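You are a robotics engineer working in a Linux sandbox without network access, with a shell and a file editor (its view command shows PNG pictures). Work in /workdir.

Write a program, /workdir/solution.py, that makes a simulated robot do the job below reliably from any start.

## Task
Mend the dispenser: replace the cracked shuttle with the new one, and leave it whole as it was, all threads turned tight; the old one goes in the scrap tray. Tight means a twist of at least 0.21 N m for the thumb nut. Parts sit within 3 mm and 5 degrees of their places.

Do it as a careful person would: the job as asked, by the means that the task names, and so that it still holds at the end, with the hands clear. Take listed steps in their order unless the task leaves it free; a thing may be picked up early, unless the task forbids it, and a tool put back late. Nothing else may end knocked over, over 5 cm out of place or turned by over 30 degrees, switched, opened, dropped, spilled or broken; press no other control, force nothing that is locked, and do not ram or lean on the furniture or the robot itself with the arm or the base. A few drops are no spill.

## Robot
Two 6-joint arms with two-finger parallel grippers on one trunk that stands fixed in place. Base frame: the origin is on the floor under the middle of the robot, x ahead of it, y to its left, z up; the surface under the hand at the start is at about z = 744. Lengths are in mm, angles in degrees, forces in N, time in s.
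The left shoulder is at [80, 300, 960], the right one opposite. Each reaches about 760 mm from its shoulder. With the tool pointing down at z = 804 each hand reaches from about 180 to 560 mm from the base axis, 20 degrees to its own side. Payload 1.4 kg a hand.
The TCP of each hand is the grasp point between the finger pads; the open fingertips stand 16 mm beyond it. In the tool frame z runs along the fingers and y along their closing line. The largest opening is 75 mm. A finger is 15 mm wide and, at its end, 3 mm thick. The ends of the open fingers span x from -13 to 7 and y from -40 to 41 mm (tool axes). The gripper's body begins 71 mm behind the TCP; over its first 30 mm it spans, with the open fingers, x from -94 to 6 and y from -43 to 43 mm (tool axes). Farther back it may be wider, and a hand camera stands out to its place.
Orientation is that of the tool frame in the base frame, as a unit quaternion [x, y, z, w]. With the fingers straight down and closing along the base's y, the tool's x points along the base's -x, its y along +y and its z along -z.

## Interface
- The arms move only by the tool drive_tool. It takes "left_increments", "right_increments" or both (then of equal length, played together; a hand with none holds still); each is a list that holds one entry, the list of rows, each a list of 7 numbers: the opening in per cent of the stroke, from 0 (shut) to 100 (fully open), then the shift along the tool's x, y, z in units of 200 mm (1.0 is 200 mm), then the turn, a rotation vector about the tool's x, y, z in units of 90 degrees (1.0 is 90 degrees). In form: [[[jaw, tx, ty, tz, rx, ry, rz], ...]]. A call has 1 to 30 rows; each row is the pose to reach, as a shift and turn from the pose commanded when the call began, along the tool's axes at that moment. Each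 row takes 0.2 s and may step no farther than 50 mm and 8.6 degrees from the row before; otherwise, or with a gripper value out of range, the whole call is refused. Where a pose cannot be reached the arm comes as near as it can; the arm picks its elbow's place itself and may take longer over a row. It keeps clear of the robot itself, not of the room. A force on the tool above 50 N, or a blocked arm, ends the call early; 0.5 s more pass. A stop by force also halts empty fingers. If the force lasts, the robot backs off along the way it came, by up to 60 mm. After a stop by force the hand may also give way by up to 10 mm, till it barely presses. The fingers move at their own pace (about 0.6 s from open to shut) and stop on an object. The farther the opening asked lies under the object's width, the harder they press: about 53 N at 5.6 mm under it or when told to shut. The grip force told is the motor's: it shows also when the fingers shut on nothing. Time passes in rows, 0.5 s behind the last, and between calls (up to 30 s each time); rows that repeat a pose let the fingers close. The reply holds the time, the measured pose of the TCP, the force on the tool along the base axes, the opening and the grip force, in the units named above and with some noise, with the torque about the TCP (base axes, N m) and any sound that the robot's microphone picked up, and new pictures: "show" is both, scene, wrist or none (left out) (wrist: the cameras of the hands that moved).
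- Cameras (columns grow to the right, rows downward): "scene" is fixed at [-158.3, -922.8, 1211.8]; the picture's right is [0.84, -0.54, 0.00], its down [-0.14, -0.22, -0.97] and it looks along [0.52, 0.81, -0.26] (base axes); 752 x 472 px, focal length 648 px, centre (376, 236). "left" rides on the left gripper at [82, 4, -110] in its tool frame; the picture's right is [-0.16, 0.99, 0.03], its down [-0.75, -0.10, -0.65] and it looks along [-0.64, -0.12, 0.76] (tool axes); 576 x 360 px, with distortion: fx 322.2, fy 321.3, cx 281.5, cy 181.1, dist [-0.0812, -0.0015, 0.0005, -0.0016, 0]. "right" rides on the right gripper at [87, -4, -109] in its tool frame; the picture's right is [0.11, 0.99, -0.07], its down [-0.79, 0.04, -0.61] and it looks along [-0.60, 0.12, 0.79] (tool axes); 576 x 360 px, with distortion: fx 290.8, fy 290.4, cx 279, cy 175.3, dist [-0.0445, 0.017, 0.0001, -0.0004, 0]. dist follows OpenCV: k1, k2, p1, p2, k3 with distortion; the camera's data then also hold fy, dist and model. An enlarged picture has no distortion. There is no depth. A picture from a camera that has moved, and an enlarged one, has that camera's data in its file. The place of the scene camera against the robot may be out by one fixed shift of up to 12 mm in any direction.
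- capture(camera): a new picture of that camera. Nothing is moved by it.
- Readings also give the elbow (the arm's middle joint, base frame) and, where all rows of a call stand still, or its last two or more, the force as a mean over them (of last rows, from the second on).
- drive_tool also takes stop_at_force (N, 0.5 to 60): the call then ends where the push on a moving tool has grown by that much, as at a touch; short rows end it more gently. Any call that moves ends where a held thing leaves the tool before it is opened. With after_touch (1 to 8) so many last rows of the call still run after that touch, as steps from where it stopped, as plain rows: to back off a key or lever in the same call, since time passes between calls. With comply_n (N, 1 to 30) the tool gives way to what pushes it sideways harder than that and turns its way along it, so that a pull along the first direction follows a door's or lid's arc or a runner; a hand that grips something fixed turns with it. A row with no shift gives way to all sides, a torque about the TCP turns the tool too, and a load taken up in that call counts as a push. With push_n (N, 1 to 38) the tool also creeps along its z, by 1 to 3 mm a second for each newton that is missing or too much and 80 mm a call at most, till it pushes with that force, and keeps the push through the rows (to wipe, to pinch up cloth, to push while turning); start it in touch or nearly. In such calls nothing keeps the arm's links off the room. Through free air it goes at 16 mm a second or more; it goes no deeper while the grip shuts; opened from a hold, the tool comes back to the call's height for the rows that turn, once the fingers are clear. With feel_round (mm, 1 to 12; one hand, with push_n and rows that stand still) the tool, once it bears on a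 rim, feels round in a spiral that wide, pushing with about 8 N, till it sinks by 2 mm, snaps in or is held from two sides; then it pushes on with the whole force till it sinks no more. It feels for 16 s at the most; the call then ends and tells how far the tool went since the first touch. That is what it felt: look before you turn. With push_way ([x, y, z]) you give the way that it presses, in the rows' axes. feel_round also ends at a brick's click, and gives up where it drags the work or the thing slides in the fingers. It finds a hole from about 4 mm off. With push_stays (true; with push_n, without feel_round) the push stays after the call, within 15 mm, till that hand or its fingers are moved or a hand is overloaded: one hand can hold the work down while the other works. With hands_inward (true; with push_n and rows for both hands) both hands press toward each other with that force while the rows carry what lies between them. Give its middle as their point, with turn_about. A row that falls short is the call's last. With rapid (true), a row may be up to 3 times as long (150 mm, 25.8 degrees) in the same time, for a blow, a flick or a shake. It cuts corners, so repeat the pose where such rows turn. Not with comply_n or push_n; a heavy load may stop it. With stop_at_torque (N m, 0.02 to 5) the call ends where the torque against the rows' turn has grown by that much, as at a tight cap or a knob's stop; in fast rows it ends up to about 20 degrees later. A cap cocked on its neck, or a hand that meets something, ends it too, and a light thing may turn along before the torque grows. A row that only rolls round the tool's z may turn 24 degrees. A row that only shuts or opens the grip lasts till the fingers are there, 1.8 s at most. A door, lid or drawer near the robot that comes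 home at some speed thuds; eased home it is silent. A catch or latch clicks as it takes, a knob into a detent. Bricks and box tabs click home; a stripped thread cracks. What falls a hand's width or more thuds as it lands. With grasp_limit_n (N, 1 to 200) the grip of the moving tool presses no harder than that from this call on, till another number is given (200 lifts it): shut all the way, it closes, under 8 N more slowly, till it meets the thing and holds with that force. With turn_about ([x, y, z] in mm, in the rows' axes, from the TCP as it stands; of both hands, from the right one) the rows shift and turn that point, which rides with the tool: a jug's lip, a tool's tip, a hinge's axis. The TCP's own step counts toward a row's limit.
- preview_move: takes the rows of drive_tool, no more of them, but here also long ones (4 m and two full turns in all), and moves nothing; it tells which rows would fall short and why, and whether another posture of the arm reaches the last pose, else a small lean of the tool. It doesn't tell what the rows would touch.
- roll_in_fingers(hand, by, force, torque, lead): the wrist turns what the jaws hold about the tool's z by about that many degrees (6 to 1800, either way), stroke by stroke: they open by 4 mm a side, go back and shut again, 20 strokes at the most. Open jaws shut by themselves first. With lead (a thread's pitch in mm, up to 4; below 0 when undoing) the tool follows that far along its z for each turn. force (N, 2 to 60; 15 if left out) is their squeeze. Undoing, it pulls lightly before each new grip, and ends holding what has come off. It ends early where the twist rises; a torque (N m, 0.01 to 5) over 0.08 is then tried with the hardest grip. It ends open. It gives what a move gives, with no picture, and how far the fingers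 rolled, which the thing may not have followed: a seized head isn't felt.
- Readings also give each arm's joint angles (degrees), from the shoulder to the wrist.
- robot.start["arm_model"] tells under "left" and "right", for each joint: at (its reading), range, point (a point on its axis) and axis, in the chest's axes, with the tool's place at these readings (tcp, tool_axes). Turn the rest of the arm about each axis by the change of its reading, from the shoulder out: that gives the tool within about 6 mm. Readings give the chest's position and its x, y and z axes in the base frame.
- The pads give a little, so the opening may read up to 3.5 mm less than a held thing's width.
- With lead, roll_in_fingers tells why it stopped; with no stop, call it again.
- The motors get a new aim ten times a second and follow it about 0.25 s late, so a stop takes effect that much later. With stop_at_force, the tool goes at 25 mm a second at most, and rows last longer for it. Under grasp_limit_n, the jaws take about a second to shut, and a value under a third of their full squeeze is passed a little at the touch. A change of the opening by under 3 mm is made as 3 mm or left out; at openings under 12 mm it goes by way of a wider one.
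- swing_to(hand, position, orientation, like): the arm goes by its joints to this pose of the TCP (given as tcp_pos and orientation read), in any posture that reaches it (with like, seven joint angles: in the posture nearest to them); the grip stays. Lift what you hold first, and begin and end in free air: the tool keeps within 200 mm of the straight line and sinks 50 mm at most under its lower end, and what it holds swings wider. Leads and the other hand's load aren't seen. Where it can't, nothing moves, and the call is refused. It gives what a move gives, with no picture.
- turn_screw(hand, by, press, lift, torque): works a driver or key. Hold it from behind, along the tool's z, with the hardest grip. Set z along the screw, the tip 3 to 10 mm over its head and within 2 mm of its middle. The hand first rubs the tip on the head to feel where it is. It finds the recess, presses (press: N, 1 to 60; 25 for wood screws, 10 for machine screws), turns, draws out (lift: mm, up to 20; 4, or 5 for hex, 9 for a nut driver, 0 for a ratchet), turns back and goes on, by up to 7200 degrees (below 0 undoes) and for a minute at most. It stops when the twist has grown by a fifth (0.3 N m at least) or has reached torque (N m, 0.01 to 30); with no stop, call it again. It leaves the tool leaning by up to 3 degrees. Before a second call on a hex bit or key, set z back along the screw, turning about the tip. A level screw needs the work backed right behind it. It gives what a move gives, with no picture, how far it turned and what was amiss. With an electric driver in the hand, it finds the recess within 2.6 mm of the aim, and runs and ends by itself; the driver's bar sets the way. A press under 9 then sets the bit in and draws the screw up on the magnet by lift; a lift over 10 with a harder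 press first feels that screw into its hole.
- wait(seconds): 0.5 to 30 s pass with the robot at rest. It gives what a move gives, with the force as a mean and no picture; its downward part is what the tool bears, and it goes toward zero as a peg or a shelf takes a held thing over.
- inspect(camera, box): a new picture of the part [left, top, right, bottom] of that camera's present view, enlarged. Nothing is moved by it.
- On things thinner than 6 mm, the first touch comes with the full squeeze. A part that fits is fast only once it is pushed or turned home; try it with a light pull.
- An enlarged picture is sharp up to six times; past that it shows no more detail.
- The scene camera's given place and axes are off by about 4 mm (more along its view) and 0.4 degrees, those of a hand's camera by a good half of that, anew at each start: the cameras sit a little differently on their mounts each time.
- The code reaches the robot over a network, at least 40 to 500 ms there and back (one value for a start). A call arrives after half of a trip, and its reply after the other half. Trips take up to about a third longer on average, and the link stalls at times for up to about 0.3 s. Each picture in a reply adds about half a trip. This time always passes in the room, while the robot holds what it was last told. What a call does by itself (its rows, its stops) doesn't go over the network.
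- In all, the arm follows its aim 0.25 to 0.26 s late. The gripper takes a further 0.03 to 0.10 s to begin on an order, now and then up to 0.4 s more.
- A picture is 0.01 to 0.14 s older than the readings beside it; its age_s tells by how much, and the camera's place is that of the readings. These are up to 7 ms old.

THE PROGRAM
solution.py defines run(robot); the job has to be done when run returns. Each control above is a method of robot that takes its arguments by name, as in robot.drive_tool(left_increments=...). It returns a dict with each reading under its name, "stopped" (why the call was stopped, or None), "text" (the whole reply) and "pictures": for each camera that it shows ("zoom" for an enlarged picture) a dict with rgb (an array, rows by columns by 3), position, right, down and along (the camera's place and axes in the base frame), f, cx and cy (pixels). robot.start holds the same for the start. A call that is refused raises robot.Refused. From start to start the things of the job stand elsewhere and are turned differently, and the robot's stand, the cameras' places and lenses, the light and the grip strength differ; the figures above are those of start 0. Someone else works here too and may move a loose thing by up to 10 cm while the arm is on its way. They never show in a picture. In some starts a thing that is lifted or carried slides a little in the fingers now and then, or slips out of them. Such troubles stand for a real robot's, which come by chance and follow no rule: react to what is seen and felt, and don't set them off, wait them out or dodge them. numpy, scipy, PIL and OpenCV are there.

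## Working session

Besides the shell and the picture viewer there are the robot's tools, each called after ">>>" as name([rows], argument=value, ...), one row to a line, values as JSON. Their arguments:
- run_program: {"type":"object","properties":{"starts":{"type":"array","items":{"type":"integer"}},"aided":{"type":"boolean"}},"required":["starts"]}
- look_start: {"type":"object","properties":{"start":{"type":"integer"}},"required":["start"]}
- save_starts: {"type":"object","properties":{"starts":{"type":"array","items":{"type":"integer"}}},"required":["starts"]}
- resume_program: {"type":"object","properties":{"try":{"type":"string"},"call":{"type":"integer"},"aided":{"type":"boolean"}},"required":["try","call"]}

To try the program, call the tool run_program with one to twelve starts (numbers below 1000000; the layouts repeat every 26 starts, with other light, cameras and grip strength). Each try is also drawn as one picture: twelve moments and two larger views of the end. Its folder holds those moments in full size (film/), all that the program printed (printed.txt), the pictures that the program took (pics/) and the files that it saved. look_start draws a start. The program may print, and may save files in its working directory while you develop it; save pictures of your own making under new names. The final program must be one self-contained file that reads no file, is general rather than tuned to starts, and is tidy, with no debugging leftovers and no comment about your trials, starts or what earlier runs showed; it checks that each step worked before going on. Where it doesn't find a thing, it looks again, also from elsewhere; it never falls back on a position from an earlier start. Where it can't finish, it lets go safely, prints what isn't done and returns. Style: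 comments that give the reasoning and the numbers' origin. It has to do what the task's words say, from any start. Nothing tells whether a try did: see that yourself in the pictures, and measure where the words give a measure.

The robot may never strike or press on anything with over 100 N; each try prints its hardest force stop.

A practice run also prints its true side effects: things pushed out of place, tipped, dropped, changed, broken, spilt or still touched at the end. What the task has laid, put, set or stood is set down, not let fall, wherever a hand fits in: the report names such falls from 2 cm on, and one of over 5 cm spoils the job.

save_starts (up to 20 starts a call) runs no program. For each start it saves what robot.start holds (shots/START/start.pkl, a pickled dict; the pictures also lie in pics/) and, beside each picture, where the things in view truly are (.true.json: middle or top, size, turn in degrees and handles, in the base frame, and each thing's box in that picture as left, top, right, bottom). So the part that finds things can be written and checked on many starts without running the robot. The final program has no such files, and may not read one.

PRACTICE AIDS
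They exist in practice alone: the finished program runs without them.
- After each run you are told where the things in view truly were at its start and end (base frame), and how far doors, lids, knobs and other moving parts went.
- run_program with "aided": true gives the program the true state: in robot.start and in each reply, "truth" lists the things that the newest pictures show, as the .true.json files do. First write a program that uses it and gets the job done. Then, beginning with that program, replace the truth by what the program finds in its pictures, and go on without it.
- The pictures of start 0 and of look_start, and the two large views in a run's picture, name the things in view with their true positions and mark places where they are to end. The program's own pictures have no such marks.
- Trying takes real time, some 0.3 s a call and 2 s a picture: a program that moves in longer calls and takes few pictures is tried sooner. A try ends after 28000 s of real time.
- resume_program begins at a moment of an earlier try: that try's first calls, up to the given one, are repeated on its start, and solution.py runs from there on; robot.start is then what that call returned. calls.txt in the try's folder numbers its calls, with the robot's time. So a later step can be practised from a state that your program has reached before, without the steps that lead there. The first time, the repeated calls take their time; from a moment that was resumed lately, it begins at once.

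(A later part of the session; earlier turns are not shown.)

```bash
            return *fit([view], [(tray_body(*measures), np.eye(4))], T, (5, 5, 1, 0.7, 0.7, 3), others), measures

        best = attempt(np.r_[halves, TRAY_RIM])
        for step, e in itertools.product((3, 1.5, 1.5, 0.7), np.eye(3)):
            T = best[0]
            best = max([best] + [attempt(best[2] + sign * step * e) for sign in (-1, 1)], key=lambda found: found[1])
        log('tray', match, halves, best[1], best[2], best[0][:3, 3], bearing(best[0][:3, 0]))  #DBG
        return best[0], min(best[1], 2.2 * match), tray_body(*best[2])

    def note(self, thing, views):
        """Take a loose thing's place from the view that shows it best. Returns whether any does."""
        T, share, body = max((self.spot(view, thing) for view in views), key=lambda found: found[1])
        log('note', thing.name, share, T if T is None else (T[:3, 3], bearing(T[:3, 0])))  #DBG
        if share > MATCH + 0.08:
            thing.body = body
            thing.put(upright(T[:3, 3], bearing(T[:3, 0])))
        return share > MATCH + 0.08

    def seek(self, thing):
        """Look for a thing: around where it was last, then all over the table, then with the scene camera."""
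        arms = [arm for arm in self.arms if not any(t.carrier is arm for t in self.things)]
        if thing.last_seen is not None:
            point = thing.last_seen[:3, 3]
            point = np.r_[point[:2], (point[2] + self.table) / 2]
            for arm in sorted(arms, key=lambda a: norm(point - a.linkage.root)):
                for turn in (0, 55, -55):
                    if self.face(arm, point, turn, 0, 370) and self.note(thing, [self.picture(arm)]):
                        return
                self.stand_by(arm)
        if not any(self.note(thing, [view]) for _, view in self.overviews(arms)):
            if not self.note(thing, [View(self.link.call("capture", camera="scene")["pictures"]["scene"])]):
                raise Trouble(f"the {thing.name} is nowhere to be seen")

    def look(self, arm, *enlarged):
        """Take a picture, and an enlarged one if asked, and correct the hand's pose by the dispenser in them."""
        views = [self.picture(arm)] + ([self.picture(arm, *enlarged)] if enlarged else [])
        fixed = [self.base] + [self.hopper, self.top] * (self.hopper.carrier is self.base)
        place, tool = self.base.where(), arm.where()
        bodies, others = [(t.body, inv(place) @ t.where()) for t in fixed], self.placed(*fixed)
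        T, share = search(views[:1], bodies, place, (5, 5, 5, 1, 1, 2), others, tool[:3, 3])
        if share < MATCH + 0.08:
            T, share = max((T, share), self.spot_dispenser(views[0]), key=lambda found: found[1])
        if share < MATCH:
            overlay('lost', views[0], [(b, T @ P) for b, P in bodies]); log('look lost', share)  #DBG
            raise Trouble("the dispenser isn't seen where it was")
        if enlarged:
            T = fit(views, bodies, T, (1, 1, 1, 0.5, 0.5, 0.5), others, tool[:3, 3], (5, 3, 2))[0]
        # Small differences are the arm's; larger ones mean that the dispenser has moved.
        arm.residue = np.zeros(6)
        seen = arm.where() @ inv(tool) @ T
        now = upright((*apply(seen, 100 * UP)[:2], place[2, 3]), bearing(seen[:3, 0]))
        moved = np.linalg.norm(offset(place, now).reshape(2, 3), axis=1)
        if (moved > [5, 2]).any() and self.other(arm).way_out is None:
            self.base.put(now)
        arm.correct(self.base.where() @ inv(T) @ tool)
        for view in views:
            view.camera = arm.where() @ arm.mount
        log('look', arm.side, share, 'res', arm.residue, 'moved', moved)  #DBG
        if (np.linalg.norm(offset(place, T).reshape(2, 3), axis=1) > [20, 10]).any():
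            raise Trouble("the dispenser has moved")
        return views

    def refine(self, views, thing, doubt, pivot=None):
        """Fit a thing near where it is believed to be, going by the last view first. Returns whether it is there."""
        scale = views[-1].focal[0] / views[0].focal[0]
        T, share = search(views[::-1], [(thing.body, np.eye(4))], thing.where(), doubt, self.placed(thing), pivot,
                          int(3 * min(doubt[:2]) * scale) + 1, math.sqrt(scale))
        log('refine', thing.name, share, offset(np.eye(4), inv(thing.where()) @ T))  #DBG
        overlay(thing.name[:3], views[-1], [(thing.body, T)], self.placed(thing))  #DBG
        if share > MATCH - 0.1:
            thing.put(T, thing.carrier)
        return share > MATCH - 0.1

    # ---- the first look round ----

    def calibrate(self, sightings):
        """Fit the joints' offsets and the dispenser's place and size to sightings of it.

        A sighting is (arm, read angles, the dispenser's pose before the camera if it were of size 1).
        The offsets are a few degrees, the size within some percent, the table within a centimetre.
        """
        def misses(x):
            middle = shift(z=100)
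            place, rows = upright(x[12:15], x[15]) @ middle, [x[:12] / 2.5, [(x[14] - 744) / 10, (x[16] - 1) / 0.05]]
            for arm, q, T in sightings:
                first = 6 * self.arms.index(arm)
                seen = arm.linkage.tool(q + x[first:first + 6]) @ arm.mount @ pose(T[:3, :3], x[16] * T[:3, 3])
                rows.append(offset(place, seen @ middle) / [1, 1, 1, 0.25, 0.25, 0.25] * 300 / norm(T[:3, 3]))
            return np.concatenate(rows)

        place = self.base.where()
        result = least_squares(misses, np.r_[np.zeros(12), place[:3, 3], bearing(place[:3, 0]), 1], x_scale="jac")
        for arm, offsets in zip(self.arms, result.x[:12].reshape(2, 6)):
            arm.offsets = offsets
        self.base.put(upright(result.x[12:15], result.x[15]))
        self.table = result.x[14]
        self.resize(result.x[16])
        log('calib', result.x[:16], round(result.x[16] * 1000), 'worst', np.abs(result.fun).max())  #DBG
        return np.abs(result.fun).max()

    def survey(self):
        """Find the dispenser, measure it and the arms against each other, and find the other things."""
        for arm in self.arms:
            arm.relax()
            T = arm.where()
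            arm.move(shift(-15, 0, max(0, self.table + 250 - T[2, 3])) @ T, 30)
        self.base.local = self.new.local = self.tray.local = None
        overviews = ((arm, arm.angles(), arm.width(), view) for arm, view in self.overviews(self.arms))
        shots = list(itertools.islice(overviews, 4))
        for arm in self.arms:
            first = View(self.link.start["pictures"][arm.side]), self.link.start[arm.side + "_gripper_width"]
            arm.learn_mount([first] + [(view, width) for a, _, width, view in shots if a is arm])
        sightings = []

        def sight(arm, q, view):
            view.camera = arm.pose_at(q) @ arm.mount
            T, share = self.spot_dispenser(view)
            log('sight', arm.side, share)  #DBG
            if share > MATCH + 0.08:
                self.base.put(T)
                T = inv(view.camera) @ T
                sightings.append((arm, q, pose(T[:3, :3], T[:3, 3] / self.size)))
                if self.calibrate(sightings) > 8:
                    raise Trouble("the pictures disagree on where the dispenser stands")

        for arm, q, _, view in shots:
            sight(arm, q, view)
        while not sightings:
            shots.append(next(overviews, None))
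            if shots[-1] is None:
                raise Trouble("the dispenser is nowhere to be seen")
            sight(*shots[-1][:2], shots[-1][3])
        for arm in self.arms[::-1]:
            self.stand_by(self.other(arm))
            for turn, tilt, distance in ((0, 5, 400), (-50, 15, 300), (0, 35, 300), (50, 15, 300), (0, 5, 270)):
                if self.face(arm, self.at(z=95)[:3, 3], turn, tilt, distance):
                    shots.append((arm, arm.angles(), arm.width(), self.picture(arm)))
                    sight(arm, arm.angles(), shots[-1][3])
            if sum(a is arm for a, _, _ in sightings) < 3:
                raise Trouble(f"the {arm.side} camera doesn't show the dispenser well enough")
        views = [view for *_, view in shots]
        for arm, q, _, view in shots:
            view.camera = arm.pose_at(q) @ arm.mount
        self.kept = (sightings, [(a, q, w, View.__new__(View)) for a, q, w, v in shots]); [k[3].__dict__.update({a: b for a, b in v.__dict__.items() if a not in ('tone', 'edges')}) for k, v in zip(self.kept[1], views)]  #DBG
        for thing, some in ((self.new, views), (self.tray, views[:4])):
            if not self.note(thing, some):
                self.seek(thing)
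        self.table_room, self.back_room = chart_table(views, self.placed(), self.table)
E
cat > lib/h_handling.py <<'E'
# ---------------------------------------------------------------------------
# Taking things, and setting them down
# ---------------------------------------------------------------------------

# Things travel this far over the table: clear of the tray's rim, and not far to fall if they slip.
HOVER = 44 * UP


def nut_grasp(heading, tilt):
    """The pads' middle on the nut's axis, their tips 3 mm over what it sits on."""
    return hand_at(about(2, heading) @ [-3.5, 0, 3], heading, tilt)


def middle_grasps():
    """A shuttle held by its sides, at its middle."""
    return [hand_at((0, -5 * way, 5), 90 * way, tilt) for tilt in (12, 26, 42) for way in (1, -1)]


class Handling(Scene):
    def see(self, arm, thing):
        """Look at a thing that lies under the open hand, and bring its place up to date."""
        if thing is self.hopper:
            self.look(arm)
            return
        if thing.carrier is None:
            views = [self.picture(arm)]
            doubt = (8, 8, 4, 1, 1, 0.01 if thing in self.nuts else 6)
        else:
            views = self.look(arm)
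            doubt = (5, 5, 0.2, 0.5, 0.5, 0.01) if thing in self.nuts else (0.5, 4, 0.3, 0.5, 0.01, 0.3)
        # From the hover a loose thing is sought afresh, which also tells a shuttle's two ends apart.
        if thing.carrier is None and arm.way_out is None and self.note(thing, views):
            return
        if not self.refine(views, thing, doubt) and not self.note(thing, views):
            thing.lose()
            raise Trouble(f"the {thing.name} isn't where it was")

    def take(self, arm, thing, grasp, spare, way_out=HOVER):
        """Grip a thing. grasp is the tool's pose in its frame; the fingers open by `spare` more than its width."""
        planned = thing.where()

        def goal():
            self.see(arm, thing)
            T = thing.where()
            T = pose(planned[:3, :3], T[:3, 3]) if thing in self.nuts else T
            if (np.linalg.norm(offset(planned, T).reshape(2, 3), axis=1) > [18, 12]).any():
                raise Trouble(f"the {thing.name} lies otherwise than it seemed")
            return T @ grasp

        self.go(arm, shift(*way_out) @ planned @ grasp, min(thing.width + spare, STROKE))
        T = goal()
        arm.move(shift(*0.8 * way_out) @ T)
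        arm.way_out = way_out
        arm.settle(shift(z=3) @ T, 2.5)
        arm.glide(goal(), tremor=0.7)
        local = inv(arm.where()) @ thing.where()
        arm.grip(0)
        if not arm.holds(thing.width):
            raise Trouble(f"the fingers shut to {arm.width():.0f} mm, which isn't the {thing.name}")
        # The pads centre what they hold and square it up. The hopper is held across y, the others across x.
        up = local[:3, 2] * [1, 0, 1] / norm(local[::2, 2][:2])
        across = np.array([0, math.copysign(1, local[1, int(thing is self.hopper)]), 0])
        axes = [np.cross(across, up), across, up] if thing is self.hopper else [across, np.cross(up, across), up]
        thing.carrier, thing.local = arm, pose(np.transpose(axes), local[:3, 3] * [1, 0, 1])

    def feel_load(self, thing):
        if not thing.carrier.holds(thing.width):
            raise Trouble(f"the {thing.name} has slipped out of the fingers")

    def see_load(self, views, thing):
        """Find how a thing lies in the fingers. Between flat pads it can only slide and pitch."""
        self.feel_load(thing)
        doubt = (1, 3, 3, 6, 0.7, 0.01 if thing in self.nuts else 0.7)
        return self.refine(views, thing, doubt, apply(thing.carrier.where(), [0, 0, 8]))

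    def set_down(self, thing, spot, spare, way_out=HOVER):
        """Lower a held thing from over a spot until it rests there, and let go."""
        arm = thing.carrier
        goal = spot @ inv(thing.local)
        self.feel_load(thing)
        arm.settle(shift(*0.8 * way_out) @ goal, 2.5)
        arm.way_out = way_out
        arm.move(shift(z=10) @ goal, 12)
        if arm.glide(shift(z=-4) @ goal, 5, tremor=0.5)[2] < -14:
            raise Trouble(f"the {thing.name} meets something on its way down")
        self.feel_load(thing)
        T = thing.where()
        arm.release(thing.width + spare)
        thing.put(upright((*T[:2, 3], apply(spot, thing.body.starts)[:, 2].min()), bearing(T[:3, 0])))
        arm.leave()

    def ease(self, room, T, opening):
        """The merit of a pose that is come down to; less if the hand gets near what stands at the back."""
        merit = room.merit([T, shift(*HOVER) @ T], opening)
        if merit > 0.4:
            points, radii = room.arm.balls(room.arm.angles_for(T), opening)
            merit = min(merit, max(0.4, (on_map(self.back_room, points) - radii).min() / 30))
        return merit

    def relay(self, thing, holds, wanted):
        """The best way to lay a shuttle on bare table with one of the holds so that a wanted one can follow.

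        Holds are (merit, arm, grasp). Returns (merit, arm, grasp, spot).
        """
        rooms = {arm: self.room(arm, thing) for arm in self.arms}
        for room in rooms.values():
            room.other = room.other[0] + 1000 * UP, room.other[1]  # the other arm will stand by
        cells = MAP[(self.table_room > 40) & (MAP[..., 0] < 650) & (np.abs(MAP[..., 1]) < 400)]
        dice, best = np.random.default_rng(0), (0., None, None, None)
        for cell in dice.permutation(cells)[:2500]:
            spot = upright((*cell, self.table), dice.uniform(0, 360))
            dots, cost = apply(spot, thing.body.dots), norm((spot - thing.where())[:3, 3]) / 1500
            merit = min(on_map(self.table_room, dots).min() / 25, rooms[self.arms[0]].gaps(dots).min() / 25, 1.3)
            for options in (wanted, holds):
                if merit - cost > best[0]:
                    merit, arm, grasp = max(((min(merit, m, self.ease(rooms[a], spot @ g, 60)), a, g)
                                             for m, a, g in options), key=lambda option: option[0])
            if merit - cost > best[0]:
                best = merit - cost, arm, grasp, spot
        return best

    def bring(self, thing, grasps, use):
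        """Get a shuttle into a hand so that it can be used, laying it down and taking it anew where needed.

        grasps: those worth trying; use(arm, grasp): their merit for what comes next. Returns the arm.
        """
        def rated(options):
            options = [(min(m, self.ease(self.room(a, thing), thing.where() @ g, 60)), a, g) for m, a, g in options]
            return sorted((option for option in options if option[0] > 0.1), key=lambda option: -option[0])

        middles = [(1.5, arm, grasp) for arm in self.arms for grasp in middle_grasps()]
        for _ in range(6):
            held = thing.carrier in self.arms
            if held and use(thing.carrier, inv(thing.local)) > 0.2:
                return thing.carrier
            if not thing.known():
                self.seek(thing)
            for arm in self.arms:
                if arm is not thing.carrier:
                    self.stand_by(arm)
            wanted = [option for option in ((use(a, g), a, g) for a in self.arms for g in grasps) if option[0] > 0.25]
            holds = [(1.5, thing.carrier, inv(thing.local))] if held else rated(middles)
            direct = [] if held else rated(wanted)
            if not wanted or not holds + direct:
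                break
            plan = (0.,)
            if holds and not (direct and direct[0][0] >= min(0.7, max(option[0] for option in wanted))):
                plan = self.relay(thing, holds, wanted)
                if plan[0] <= 0 and not direct:
                    plan = self.relay(thing, holds, [m for m in middles if any(m[1] is w[1] for w in wanted)])
            if direct and direct[0][0] > plan[0] - 0.1:
                plan = (*direct[0], None)
            if plan[0] <= 0:
                break
            _, arm, grasp, spot = plan
            log('PLAN', plan[0], arm.side, 'tilt', 180 - lean(grasp), grasp[:3, 3], spot if spot is None else (spot[:3, 3], bearing(spot[:3, 0])))  #DBG
            if not held:
                self.take(arm, thing, grasp, 26)
                arm.leave()
                self.see_load([self.picture(arm)], thing)
            if spot is not None:
                self.go(arm, shift(*HOVER) @ spot @ inv(thing.local))
                self.set_down(thing, spot, 26)
        raise Trouble(f"no arm can take the {thing.name} as it is needed")
E
cat > lib/i_nuts.py <<'E'
# ---------------------------------------------------------------------------
# The thumb nuts
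# ---------------------------------------------------------------------------

PITCH = 1.  # of a 6 mm thread
# The twist reading includes up to 0.12 N m of the joints' friction, so this leaves well over the 0.21 asked.
TIGHT, SNUG = 0.45, 0.25


class NutHand:
    """A hand at a nut on its rod. It is tilted, since the arm can't point straight down this far out and
    this high, and so it turns the nut by swinging round it, stroke by stroke."""

    def __init__(self, scene, nut, rod):
        self.scene, self.nut, self.rod = scene, nut, rod
        seat, options = scene.at(rod, 0, NUT_SEAT)[:3, 3], []
        for arm, tilt in itertools.product(scene.arms, (25, 33, 41)):
            room = scene.room(arm, *scene.things)
            room.other = room.other[0] + 1000 * UP, room.other[1]
            headings = bearing(seat - arm.linkage.root) + np.arange(-80, 81, 5)
            free = [room.merit([shift(*seat + z * UP) @ nut_grasp(h, tilt) for z in (0, 20)], 42) > 0.5 for h in headings]
            for good, run in itertools.groupby(zip(free, headings), key=lambda entry: entry[0]):
                run = [heading for _, heading in run]
                options.append((good * (run[-1] - run[0]) - 1.5 * tilt, arm, tilt, run[0], run[-1]))
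        _, self.arm, self.tilt, self.low, self.high = max(options, key=lambda option: option[0])
        if max(option[0] for option in options) < -20:
            raise Trouble("neither arm can turn the nut where it is")
        self.middle, self.opening = (self.low + self.high) / 2, nut.width + 17
        log('NUTHAND', self.arm.side, self.tilt, self.low, self.high)  #DBG
        if nut.carrier is not scene.other(self.arm):
            scene.stand_by(scene.other(self.arm))

    @property
    def rise(self):
        """How far the nut stands over its seat."""
        return self.nut.local[2, 3] - NUT_SEAT * self.scene.size

    @rise.setter
    def rise(self, height):
        self.nut.put(self.scene.at(self.rod, 0, NUT_SEAT) @ shift(z=height), self.scene.base)

    def heading(self):
        return self.middle + wrap(bearing(self.arm.where()[:3, 1]) - 90 - self.middle)

    def at(self, heading, higher=0.):
        return shift(*self.nut.where()[:3, 3] + higher * UP) @ nut_grasp(heading, self.tilt)

    def arc(self, start, end, pace, press=0.):
        count = max(1, math.ceil(abs(end - start) / pace))
        return [self.arm.pressing(self.at(h), -press * UP) for h in np.linspace(start, end, count + 1)[1:]]

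    def measure(self, closely=False):
        """See where the hand is, and how high the nut stands."""
        views = self.scene.look(self.arm, *[apply(self.nut.where(), 5 * UP), 70] * closely)
        if not self.scene.refine(views, self.nut, (0.2, 0.2, 3, 0.5, 0.5, 0.01)):
            raise Trouble("the thumb nut isn't seen on its rod")
        self.rise = self.rise
        log('RISE', self.rise)  #DBG

    def approach(self, heading):
        self.scene.go(self.arm, self.at(heading, 30), self.opening)
        self.measure()
        self.arm.move(self.at(heading, 24))
        self.arm.way_out = 30 * UP
        self.arm.settle(self.at(heading, 1), 2.5)

    def stroke(self, start, end, press=0., pace=20.):
        """Open, swing to the start, shut and turn the nut to the end."""
        now = self.heading()
        back, turn = self.arc(now, start, 20), self.arc(start, end, pace, press)
        loosen = self.arc(now, now, 1) * 2 if self.arm.opening == 0 else []
        openings = [0, self.opening][:len(loosen)] + [self.opening] * (len(back) + 1) + [0] * (len(turn) + 1)
        self.arm.play(loosen + back + back[-1:] * 2 + turn, openings)
        if not self.arm.holds(self.nut.width):
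            raise Trouble("the fingers have missed the thumb nut")
        self.rise += PITCH * (end - start) / 360
        log('  twist', self.twist())  #DBG

    def twist(self):
        return self.arm.twist(self.nut.where()[:3, 3])

    def let_go(self):
        self.arm.release(self.opening)
        self.arm.leave()

    def break_loose(self):
        """The first short turn. The dispenser stands free, so it is pressed down, harder if it turns along."""
        for press in (4, 12, 20):
            before = self.scene.base.where()
            self.stroke(self.middle - 8, self.middle, press, 2)
            self.arm.play(self.arc(self.heading(), self.heading(), 1))
            self.measure()
            if abs(offset(before, self.scene.base.where())[5]) < 3:
                return
        raise Trouble("the thumb nut sits so fast that the dispenser turns along")

    def unscrew(self):
        """Ends with the nut in the hand, over its rod."""
        self.approach(self.middle - 8)
        self.break_loose()
        turned = measured = 0.
        while turned < 12 * 360:
            self.stroke(self.low, self.high)
            turned += self.high - self.low
            if turned - measured > 600:
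                self.measure()
                measured = turned
            # About five turns of thread hold it. A light pull then lifts it 9 mm or more, but before that under 4.
            if self.rise > 4.4 or turned > 6 * 360:
                grasp, height = inv(self.arm.where()) @ self.nut.where(), self.arm.where()[2, 3]
                self.arm.play([self.arm.pressing(self.at(self.high, 14))] * 2)
                log('PULL', self.rise, self.arm.where()[2, 3] - height)  #DBG
                if self.arm.where()[2, 3] - height > 6:
                    self.nut.put(upright((self.arm.where() @ grasp)[:3, 3], self.heading() - 90), self.arm)
                    self.arm.way_out = 12 * UP
                    self.arm.leave()
                    return
        raise Trouble("the thumb nut doesn't come off")

    def handy(self, room, point, opening):
        """The heading from which the fingers have most room around a nut at this point."""
        headings = np.arange(self.low, self.high + 1, 5)
        merits = [room.merit([shift(*point + z * UP) @ nut_grasp(h, self.tilt) for z in (8, 30)], opening)
                  - abs(h - self.middle) / 500 for h in headings]
        return headings[np.argmax(merits)]

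    def park(self):
        """Stand the nut on the top plate, between its rod and the knob: a short way, and nowhere to fall."""
        scene, spare = self.scene, 11
        heading = self.handy(scene.room(self.arm, self.nut), scene.at(0.56 * self.rod, 0, NUT_SEAT)[:3, 3],
                             self.nut.width + spare)

        def spot():
            return self.upright_at(scene.at(0.56 * self.rod, 0, NUT_SEAT)[:3, 3], heading)

        scene.go(self.arm, shift(z=28) @ spot() @ inv(self.nut.local))
        scene.see_load(scene.look(self.arm), self.nut)
        scene.set_down(self.nut, spot(), spare, 28 * UP)
        self.nut.put(self.nut.where(), scene.top)
        scene.see(self.arm, self.nut)

    def upright_at(self, point, heading):
        """The held nut's pose when it stands at a point, with the hand at a heading."""
        return upright(point, heading + math.copysign(90, self.nut.local[1, 0]))

    def fetch(self):
        scene, nut = self.scene, self.nut
        if not nut.known():
            scene.seek(nut)
            scene.stand_by(scene.other(self.arm))
        room, point = scene.room(self.arm, nut), nut.where()[:3, 3]
        if point[2] > scene.at(z=NUT_SEAT - 10)[2, 3]:
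            grasp = nut_grasp(self.handy(room, point, nut.width + 13), self.tilt)
        else:
            grasp = max((nut_grasp(heading, tilt) for tilt in (25, 12, 41) for heading in range(0, 360, 10)),
                        key=lambda g: room.merit([shift(*point + z * UP) @ g for z in (4, 30)], nut.width + 13))
        scene.take(self.arm, nut, inv(nut.where()) @ shift(*point) @ grasp, 13, 28 * UP)

    def set_on_rod(self):
        """The nut drops 6 mm onto the rod if it comes down within a millimetre of it; else it stays on top."""
        scene, arm = self.scene, self.arm
        heading = np.clip(self.heading(), self.low + 10, self.high - 10)

        def over(height, aside=0 * UP):
            top = scene.at(self.rod, 0, ROD_TOP)[:3, 3]
            return self.upright_at(top + aside + height * UP, heading) @ inv(self.nut.local)

        scene.go(arm, over(17))
        arm.way_out = 20 * UP
        arm.settle(over(6), 2)
        for attempt in range(12):
            # The first tries go to the place seen, the later ones round it in a widening spiral.
            aside = 0.6 * math.sqrt(max(attempt - 1, 0)) * about(2, 137 * attempt)[:, 0]
            if attempt % 3 == 0:
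                if not scene.see_load(scene.look(arm, scene.at(self.rod, 0, ROD_TOP + 3)[:3, 3], 65), self.nut):
                    raise Trouble("the thumb nut lies askew in the fingers")
            arm.settle(over(3, aside), 1.)
            miss = arm.glide(over(-4, aside), 2.5, -UP, tremor=0.6)
            scene.feel_load(self.nut)
            log('PECK', attempt, miss)  #DBG
            if miss[2] > -1.5:
                self.rise = (ROD_TOP - NUT_SEAT) * scene.size - 6
                arm.way_out = 30 * UP
                return
            arm.move(over(6))
        raise Trouble("the thumb nut doesn't go onto its rod")

    def run_down(self):
        """Screw the nut down to just over the plate. Alone it can't be tightened: it would only tip the plate."""
        for _ in range(9):
            before = self.rise
            angle = (self.rise - (1.2 if self.rise > 2 else 0.3)) / PITCH * 360
            count = math.ceil(min(angle, 720) / (self.high - self.low))
            for _ in range(count):
                half = min(angle, 720) / count / 2
                self.stroke(self.middle + half, self.middle - half, 1.5)
                if self.twist() > SNUG + 0.1:
                    break
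            fast = self.twist() > SNUG + 0.1
            self.measure(self.rise < 2)
            if self.rise < (1 if fast else 0.45):
                return
            if fast and before - self.rise < 0.2:
                self.stroke(self.low, self.high)
        raise Trouble(f"the thumb nut stays {self.rise:.1f} mm over the plate")

    def wring(self, wanted):
        """Turn on slowly for a part of a turn. Returns whether the twist has come up to the one wanted."""
        start = min(self.high, self.middle + 45)
        self.approach(start)
        if self.rise < -1.5:
            raise Trouble("the thumb nut goes on sinking without getting tight")
        self.stroke(start, start, 4)
        # A stop comes a quarter second late, which at this pace is 2 degrees.
        stopped = self.arm.play(self.arc(start, max(self.low + 15, start - 54), 1.8, 4), stop_at_torque=0.1)
        heading, twist = self.heading(), self.twist()
        log('WRING', stopped, start - heading, twist)  #DBG
        if stopped or twist > SNUG:
            # The wrist winds up by 0.17 N m a degree, so steps of this size can't overshoot much.
            while twist < wanted and heading > self.low:
                heading -= np.clip((wanted + 0.05 - twist) / 0.13, 0.5, 3)
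                self.arm.play(self.arc(heading, heading, 1, 4))
                twist = self.twist()
                log('  wind', start - heading, start - self.heading(), twist)  #DBG
        self.let_go()
        return twist >= wanted
E
cat > lib/j_job.py <<'E'
# ---------------------------------------------------------------------------
# The shuttles
# ---------------------------------------------------------------------------

# A shuttle's depth is how far its nose is inside the channel. Its stop is behind the guide plate from 60 on.
HOME, PAST, OUT = NOSE - MOUTH, 69., -14.
# The stop needs the plate 11 mm up; at 19 the top plate would come off the rods.
LIFT = 15.7


class Exchange:
    """Two hands at the dispenser: the holder raises the hopper by an end of its guide plate, along the rods,
    while the puller slides a shuttle through under it by the knob."""

    def __init__(self, scene):
        self.scene, self.weight, options = scene, 1.5, []
        for self.holder, self.end, self.tilt in itertools.product(scene.arms, (-1, 1), (61, 56)):
            options.append((max(self.merit(self.puller, grasp) for grasp in self.knob_grasps()),
                            self.holder, self.end, self.tilt))
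        merit, self.holder, self.end, self.tilt = max(options, key=lambda option: option[0])
        log('EXCHANGE', merit, self.holder.side, self.end, self.tilt)  #DBG
        if merit < 0.1:
            raise Trouble("the two hands can't both get at the dispenser as it stands")

    @property
    def puller(self):
        return self.scene.other(self.holder)

    def knob_grasps(self):
        """Any steeper, and the fingers' heels meet the top plate; any flatter, and the camera meets the table."""
        return [hand_at((0, -52 * self.scene.size, 8), 90, tilt) for tilt in (42, 45, 48)]

    def plate_grasp(self):
        size = self.scene.size
        return hand_at((43 * size * self.end, 0, GUIDE_SEAT * size + 1), 90 + 90 * self.end, self.tilt)

    def station(self, depth, pitch, height=0., aside=0.):
        """A shuttle's pose on its way. With its knob raised (pitch), the hand clears the robot's stand."""
        nose = self.scene.at(0, MOUTH + depth, CHANNEL_FLOOR) @ shift(aside, 0, height)
        pitch *= np.interp(depth, (30, 50, PAST), (1, 0.75, 0))
        return nose @ pose(about(0, -pitch)) @ shift(y=-NOSE * self.scene.size)

    def depth(self, shuttle):
        return (inv(self.scene.base.where()) @ shuttle.where())[1, 3] / self.scene.size + HOME

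    def course(self, grasp):
        """The merit of the puller's whole way with this grasp, and the pitch to do it with."""
        scene = self.scene
        holding = scene.room(self.holder, *[t for t in scene.things if t.carrier or t is scene.base])
        holding.other = holding.other[0] + 1000 * UP, holding.other[1]
        grips = [scene.at(x * self.end, 0, z) @ self.plate_grasp() for x, z in ((0, LIFT), (0, 0), (45, 20))]
        hold = holding.merit(grips, scene.hopper.width + 14)
        if hold <= 0:
            return hold, 0
        room = scene.room(self.puller, scene.old, scene.new)
        room.other = holding.other
        home = room.merit([self.station(HOME, 0) @ grasp], scene.old.width)
        room.other = self.holder.balls(self.holder.angles_for(grips[0]), scene.hopper.width)
        return max((min(hold, home, room.merit([self.station(depth, pitch) @ grasp for depth in (OUT, 12, 30, 50, 60, PAST)],
                                               scene.old.width)) - pitch / 100, pitch) for pitch in (0, 4, 8, 12))

    def merit(self, arm, grasp):
        return self.course(grasp)[0] if arm is self.puller else 0.

    def hold_up(self):
        """Raise the hopper by finding its weight. Pulled up by position alone it would stick, then jump."""
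        scene, arm = self.scene, self.holder
        goal, point = scene.at(z=LIFT) @ inv(scene.hopper.local), scene.at(z=GUIDE_SEAT + LIFT)[:3, 3]
        softness = np.radians(SOFTNESS) @ arm.levers(goal, point)[:, 2] ** 2
        for _ in range(10):
            arm.glide(goal, 5, self.weight * UP, point, 0.8)
            scene.feel_load(scene.hopper)
            miss = scene.at(z=LIFT)[2, 3] - scene.hopper.where()[2, 3]
            log('LIFT', self.weight, miss, softness)  #DBG
            if abs(miss) < 0.7:
                return
            self.weight = min(self.weight + 0.75 * miss / softness, 9)
        if abs(miss) > 2:
            raise Trouble("the hopper doesn't rise as it should")

    def lift(self):
        scene = self.scene
        way_out = scene.base.where()[:3, :3] @ [45 * self.end, 0, 20]
        scene.take(self.holder, scene.hopper, self.plate_grasp(), 14, way_out)
        # The rods keep the plate in place, so here it is the hand that the grip has squared up.
        scene.look(self.holder)
        scene.hopper.put(scene.base.where(), self.holder)
        self.hold_up()

    def check_gap(self, views):
        """The puller's camera looks straight into the gap. The plate may have sagged in the holder's fingers."""
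        scene = self.scene
        if scene.refine(views, scene.hopper, (0.05, 0.05, 3, 0.05, 1.5, 0.05), scene.at(z=GUIDE_SEAT + LIFT)[:3, 3]):
            miss = scene.at(z=LIFT)[2, 3] - scene.hopper.where()[2, 3]
            log('GAP', miss, lean(scene.hopper.where()))  #DBG
            if abs(miss) > 1 or lean(scene.hopper.where()) > 2.5:
                self.hold_up()

    def take_knob(self, shuttle):
        scene = self.scene
        grasp = max(self.knob_grasps(), key=lambda g: self.merit(self.puller, g))
        scene.stand_by(self.holder)
        scene.take(self.puller, shuttle, grasp, 18, scene.base.where()[:3, :3] @ [0, -25, 25])
        scene.see_load(scene.look(self.puller), shuttle)

    def slide(self, shuttle, depths, height):
        """Slide the held shuttle on in stages, each too short to drag the dispenser if it is blocked."""
        pitch = self.course(inv(shuttle.local))[1]
        for depth in depths:
            way = self.scene.base.where()[:3, 1] * np.sign(depth - self.depth(shuttle))
            for push in (0, 1.2, 2.5):
                lag = self.puller.glide(self.station(depth, pitch, height) @ inv(shuttle.local), 6, push * way, tremor=0.7) @ way
                self.scene.feel_load(shuttle)
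                log('SLIDE', depth, push, lag)  #DBG
                if lag < 5:
                    break
            else:
                raise Trouble(f"the {shuttle.name} sticks {HOME - self.depth(shuttle):.0f} mm from home")

    def draw_out(self):
        scene, old = self.scene, self.scene.old
        self.take_knob(old)
        if self.depth(old) > PAST:
            self.slide(old, [PAST], 0.5)
        self.lift()
        self.check_gap(scene.look(self.puller))
        self.slide(old, [depth for depth in (50, 30, 8, OUT) if depth < self.depth(old)], 1)
        scene.lower_hopper()
        self.puller.way_out = 5 * UP
        scene.see_load(scene.look(self.puller), old)
        if self.depth(old) > 0:
            raise Trouble("the cracked shuttle is still in the channel")

    def enter(self):
        """Bring the new shuttle's nose into the channel, which is only 2 mm wider. A miss merely bends the wrist."""
        scene, arm, new = self.scene, self.puller, self.scene.new
        pitch = self.course(inv(new.local))[1]
        for aside, height in ((0, 2), (0, 2), (0.8, 2.5), (-0.8, 2.5), (0, 3.5), (0, 0.8), (1.6, 2), (-1.6, 2)):
            arm.settle(self.station(-7, pitch, height, aside) @ inv(new.local))
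            views = scene.look(arm, scene.at(0, MOUTH, GUIDE_SEAT + 6)[:3, 3], 100)
            self.check_gap(views)
            if not scene.see_load(views, new):
                raise Trouble("the new shuttle isn't seen in the fingers")
            arm.settle(self.station(-4, pitch, height, aside) @ inv(new.local), 0.9)
            log('NOSE', (inv(self.station(0, pitch)) @ new.where() @ [0, NOSE * scene.size, 0, 1])[:3] - [0, NOSE * scene.size, 0])  #DBG
            arm.glide(self.station(10, pitch, height, aside) @ inv(new.local), 2.5, tremor=0.8)
            log('ENTER', aside, height, self.depth(new))  #DBG
            if self.depth(new) > 5.5:
                return
        raise Trouble("the new shuttle doesn't go into the channel")

    def slide_in(self):
        scene, arm, new = self.scene, self.puller, self.scene.new
        if new.carrier is scene.base:
            self.take_knob(new)
        else:
            scene.bring(new, self.knob_grasps(), self.merit)
            scene.go(arm, self.station(OUT - 12, self.course(inv(new.local))[1], 6) @ inv(new.local))
            scene.see_load(scene.look(arm), new)
            arm.way_out = 5 * UP
        if self.depth(new) < PAST - 5:
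            self.lift()
            if self.depth(new) < 5:
                self.enter()
            self.slide(new, [depth for depth in (30, 50, PAST) if depth > self.depth(new)], 1.5)
            scene.see_load(scene.look(arm), new)
            self.slide(new, [PAST] * bool(self.depth(new) < PAST - 4), 1)
            scene.lower_hopper()
        # The channel's end wall is the shuttle's place.
        self.slide(new, [HOME - 4], 0.5)
        arm.glide(self.station(HOME, 0) @ inv(new.local), 4, 2 * scene.base.where()[:3, 1], tremor=0.6)
        scene.leave_in_channel(new)
        scene.see(arm, new)
        log('HOME', self.depth(new) - HOME)  #DBG
        if new.carrier is not scene.base or self.depth(new) < HOME - 2:
            raise Trouble("the new shuttle isn't home")


# ---------------------------------------------------------------------------
# The job
# ---------------------------------------------------------------------------

class Job(Handling):
    """Each step goes on from wherever the things are, so it can be tried again after trouble."""

    def lower_hopper(self):
        arm = self.hopper.carrier
        if arm.holds(self.hopper.width):
            arm.glide(self.base.where() @ inv(self.hopper.local), 6, 0.5 * UP, tremor=0.7)
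        self.hopper.put(self.base.where(), self.base)
        arm.release(self.hopper.width + 14)
        self.stand_by(arm)

    def leave_in_channel(self, shuttle):
        arm, depth = shuttle.carrier, (inv(self.base.where()) @ shuttle.where())[1, 3]
        shuttle.put(self.at(z=CHANNEL_FLOOR) @ shift(y=min(depth, 0)), self.base)
        arm.release(shuttle.width + 18)
        arm.way_out = self.base.where()[:3, :3] @ [0, -25, 25]
        arm.leave()

    def in_channel(self, shuttle):
        x, y, z = apply(inv(self.at(0, MOUTH, CHANNEL_FLOOR)) @ shuttle.where(), [0, NOSE * self.size, 0])
        return abs(x) < 8 and abs(z) < 10 and 0 < y < 110

    def take_off(self, nut, rod):
        hand = NutHand(self, nut, rod)
        if nut.carrier is self.base:
            hand.unscrew()
        elif nut.carrier is None:
            hand.fetch()
        if nut.carrier is not self.top:
            hand.park()

    def tray_spot(self, arm, grasp):
        """The best place in the tray for the cracked shuttle in this grasp, with its merit."""
        room, best = self.room(arm, self.old), (0., None)
        room.other = room.other[0] + 1000 * UP, room.other[1]
        # Held by the knob, it is let down nose first, so that the slanting fingers stay clear of the rim.
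        lie = shift(y=NOSE * self.size) @ pose(about(0, -6 * (grasp[1, 3] < -40))) @ shift(y=-(NOSE + 3) * self.size)
        for end, turn, x, y in itertools.product((0, 180), (0, -12, 12, -24, 24), (0, -12, 12), (0, -6, 6)):
            spot = self.tray.where() @ upright((x, y, TRAY_FLOOR), end + turn) @ lie
            merit = min(room.gaps(apply(spot, self.old.body.dots) * [1, 1, 0] + (self.tray.where()[2, 3] + 28) * UP).min() / 15, 1.5)
            if merit > best[0]:
                best = max(best, (min(merit, room.merit([spot @ grasp, shift(*HOVER) @ spot @ grasp], self.old.width + 12)), spot),
                           key=lambda option: option[0])
        return best[0] - 0.15, best[1]

    def scrap(self):
        old = self.old
        if old.carrier is self.base:
            Exchange(self).draw_out()
        if not old.known():
            self.seek(old)
        if not self.in_tray():
            if not self.tray.known():
                self.seek(self.tray)
            arm = self.bring(old, middle_grasps(), lambda a, grasp: self.tray_spot(a, grasp)[0])
            self.stand_by(self.other(arm))
            self.go(arm, shift(*HOVER) @ self.tray_spot(arm, inv(old.local))[1] @ inv(old.local))
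            views = [self.picture(arm)]
            self.see_load(views, old)
            if not self.refine(views, self.tray, (6, 6, 3, 0.7, 0.7, 2)):
                self.tray.lose()
                raise Trouble("the scrap tray isn't where it was")
            spot = self.tray_spot(arm, inv(old.local))[1]
            if spot is None:
                raise Trouble("the hand can't get into the scrap tray")
            self.set_down(old, spot, 12)
            self.face(arm, self.tray.where()[:3, 3], 0, 0, 300)
            views = [self.picture(arm)]
            self.note(self.tray, views)
            if not self.refine(views, old, (8, 8, 3, 1, 1, 6)) and not self.note(old, views):
                old.lose()
            if not self.in_tray():
                raise Trouble("the cracked shuttle isn't seen in the scrap tray")

    def in_tray(self):
        if not (self.old.known() and self.tray.known()) or self.old.carrier:
            return False
        corners = apply(inv(self.tray.where()) @ self.old.where(), self.old.body.starts)
        return (np.abs(corners[:, :2]) < self.tray.body.starts[:, :2].max(0) + 2).all()

    def put_on(self, nut, rod):
        hand = NutHand(self, nut, rod)
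        if nut.carrier is self.base:
            hand.approach(hand.middle)
        else:
            if nut.carrier is not hand.arm:
                hand.fetch()
            hand.set_on_rod()
        hand.run_down()
        hand.let_go()

    def tighten(self):
        """By turns, so that the plate stays level: snug, tight, and once more as each may ease the other."""
        hands = [NutHand(self, nut, rod) for nut, rod in zip(self.nuts, (-ROD_X, ROD_X))][::-1]
        for wanted in (SNUG, TIGHT, TIGHT):
            if not any(all([hand.wring(wanted) for hand in hands]) for _ in range(8)):
                raise Trouble("the thumb nuts don't get tight")

    def back_off(self):
        """After trouble: note what has been lost, let go of what is fast in the dispenser, and come out."""
        for arm in sorted(self.arms, key=lambda a: a is self.hopper.carrier):
            load = next((t for t in self.things if t.carrier is arm), None)
            if load is self.hopper:
                self.lower_hopper()
            elif load in (self.old, self.new) and self.in_channel(load):
                if self.hopper.carrier is not self.base:
                    self.lower_hopper()
                self.leave_in_channel(load)
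            elif load is None or not arm.holds(load.width):
                if load is not None:
                    load.lose()
                if arm.opening == 0:
                    arm.release(min(max(arm.width(), 25) + 15, STROKE))
            arm.leave()

    def give_up(self):
        """Lay down what is still in a hand, and fold the arms."""
        for thing in self.things:
            with contextlib.suppress(Trouble):
                if thing.carrier in self.arms:
                    hold = [(1.5, thing.carrier, inv(thing.local))]
                    _, arm, grasp, spot = self.relay(thing, hold, hold)
                    if arm is not None:
                        self.go(arm, shift(*HOVER) @ spot @ grasp)
                        self.set_down(thing, spot, 26)
        self.fold()

    def fold(self):
        for arm in self.arms:
            with contextlib.suppress(Trouble):
                self.stand_by(arm)

    def steps(self):
        rods = list(zip(("first", "second"), self.nuts, (-ROD_X, ROD_X)))
        return ([("finding the things", self.survey)]
                + [(f"taking off the {name} nut", functools.partial(self.take_off, *rod)) for name, *rod in rods]
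                + [("scrapping the cracked shuttle", self.scrap),
                   ("fitting the new shuttle", lambda: Exchange(self).slide_in())]
                + [(f"putting back the {name} nut", functools.partial(self.put_on, *rod)) for name, *rod in rods]
                + [("tightening the nuts", self.tighten)])

    def attempt(self, name, step):
        for _ in range(5):
            try:
                step()
                return True
            except Trouble as trouble:
                print(f"Trouble in {name}: {trouble}.")
                log('TROUBLE', name, trouble)  #DBG
            for _ in range(3):
                with contextlib.suppress(Trouble):
                    self.back_off()
                    break
        return False


def run(robot):
    job = Job(robot)
    steps = job.steps()
    while steps and job.attempt(*steps[0]):
        steps.pop(0)
    if steps:
        job.give_up()
        print("Not done: " + "; ".join(name for name, _ in steps) + ".")
    else:
        job.fold()
        print("Done: the new shuttle is in, both nuts are tight, and the cracked shuttle lies in the scrap tray.")
E
cat > src/dev.py <<'E'
import os
CFG = dict(only=None, ck=None)
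def run(robot):
    try:
        job = restore(robot, CFG['ck']) if CFG['ck'] else Job(robot)
        steps = list(enumerate(job.steps())); first = getattr(job, 'done', 0)
        for i, (name, step) in steps[first:]:
            if CFG['only'] is not None and i not in CFG['only']: continue
            log('STEP', i, name)
            if not job.attempt(name, step):
                job.give_up(); print('Not done', name); return
            job.done = i + 1; checkpoint(job, str(i)); job.kept = None
        job.fold(); print('Done; size', round(job.size, 3), 'real', round(time.time() - _T0))
    except Exception:
        log(traceback.format_exc()); print('crash', traceback.format_exc()[-400:])
    finally: dump()
E
echo "CFG['only']=[0]" > /tmp/cfg.py; python3 tools/build.py dev src/dev.py /tmp/cfg.py; python3 -m pyflakes solution.py 2>&1 | head; python3 -c "import solution"; wc -l solution.py; python3 --version
```

```text
python3.13: No module named pyflakes
2094 solution.py
Python 3.13.15
```

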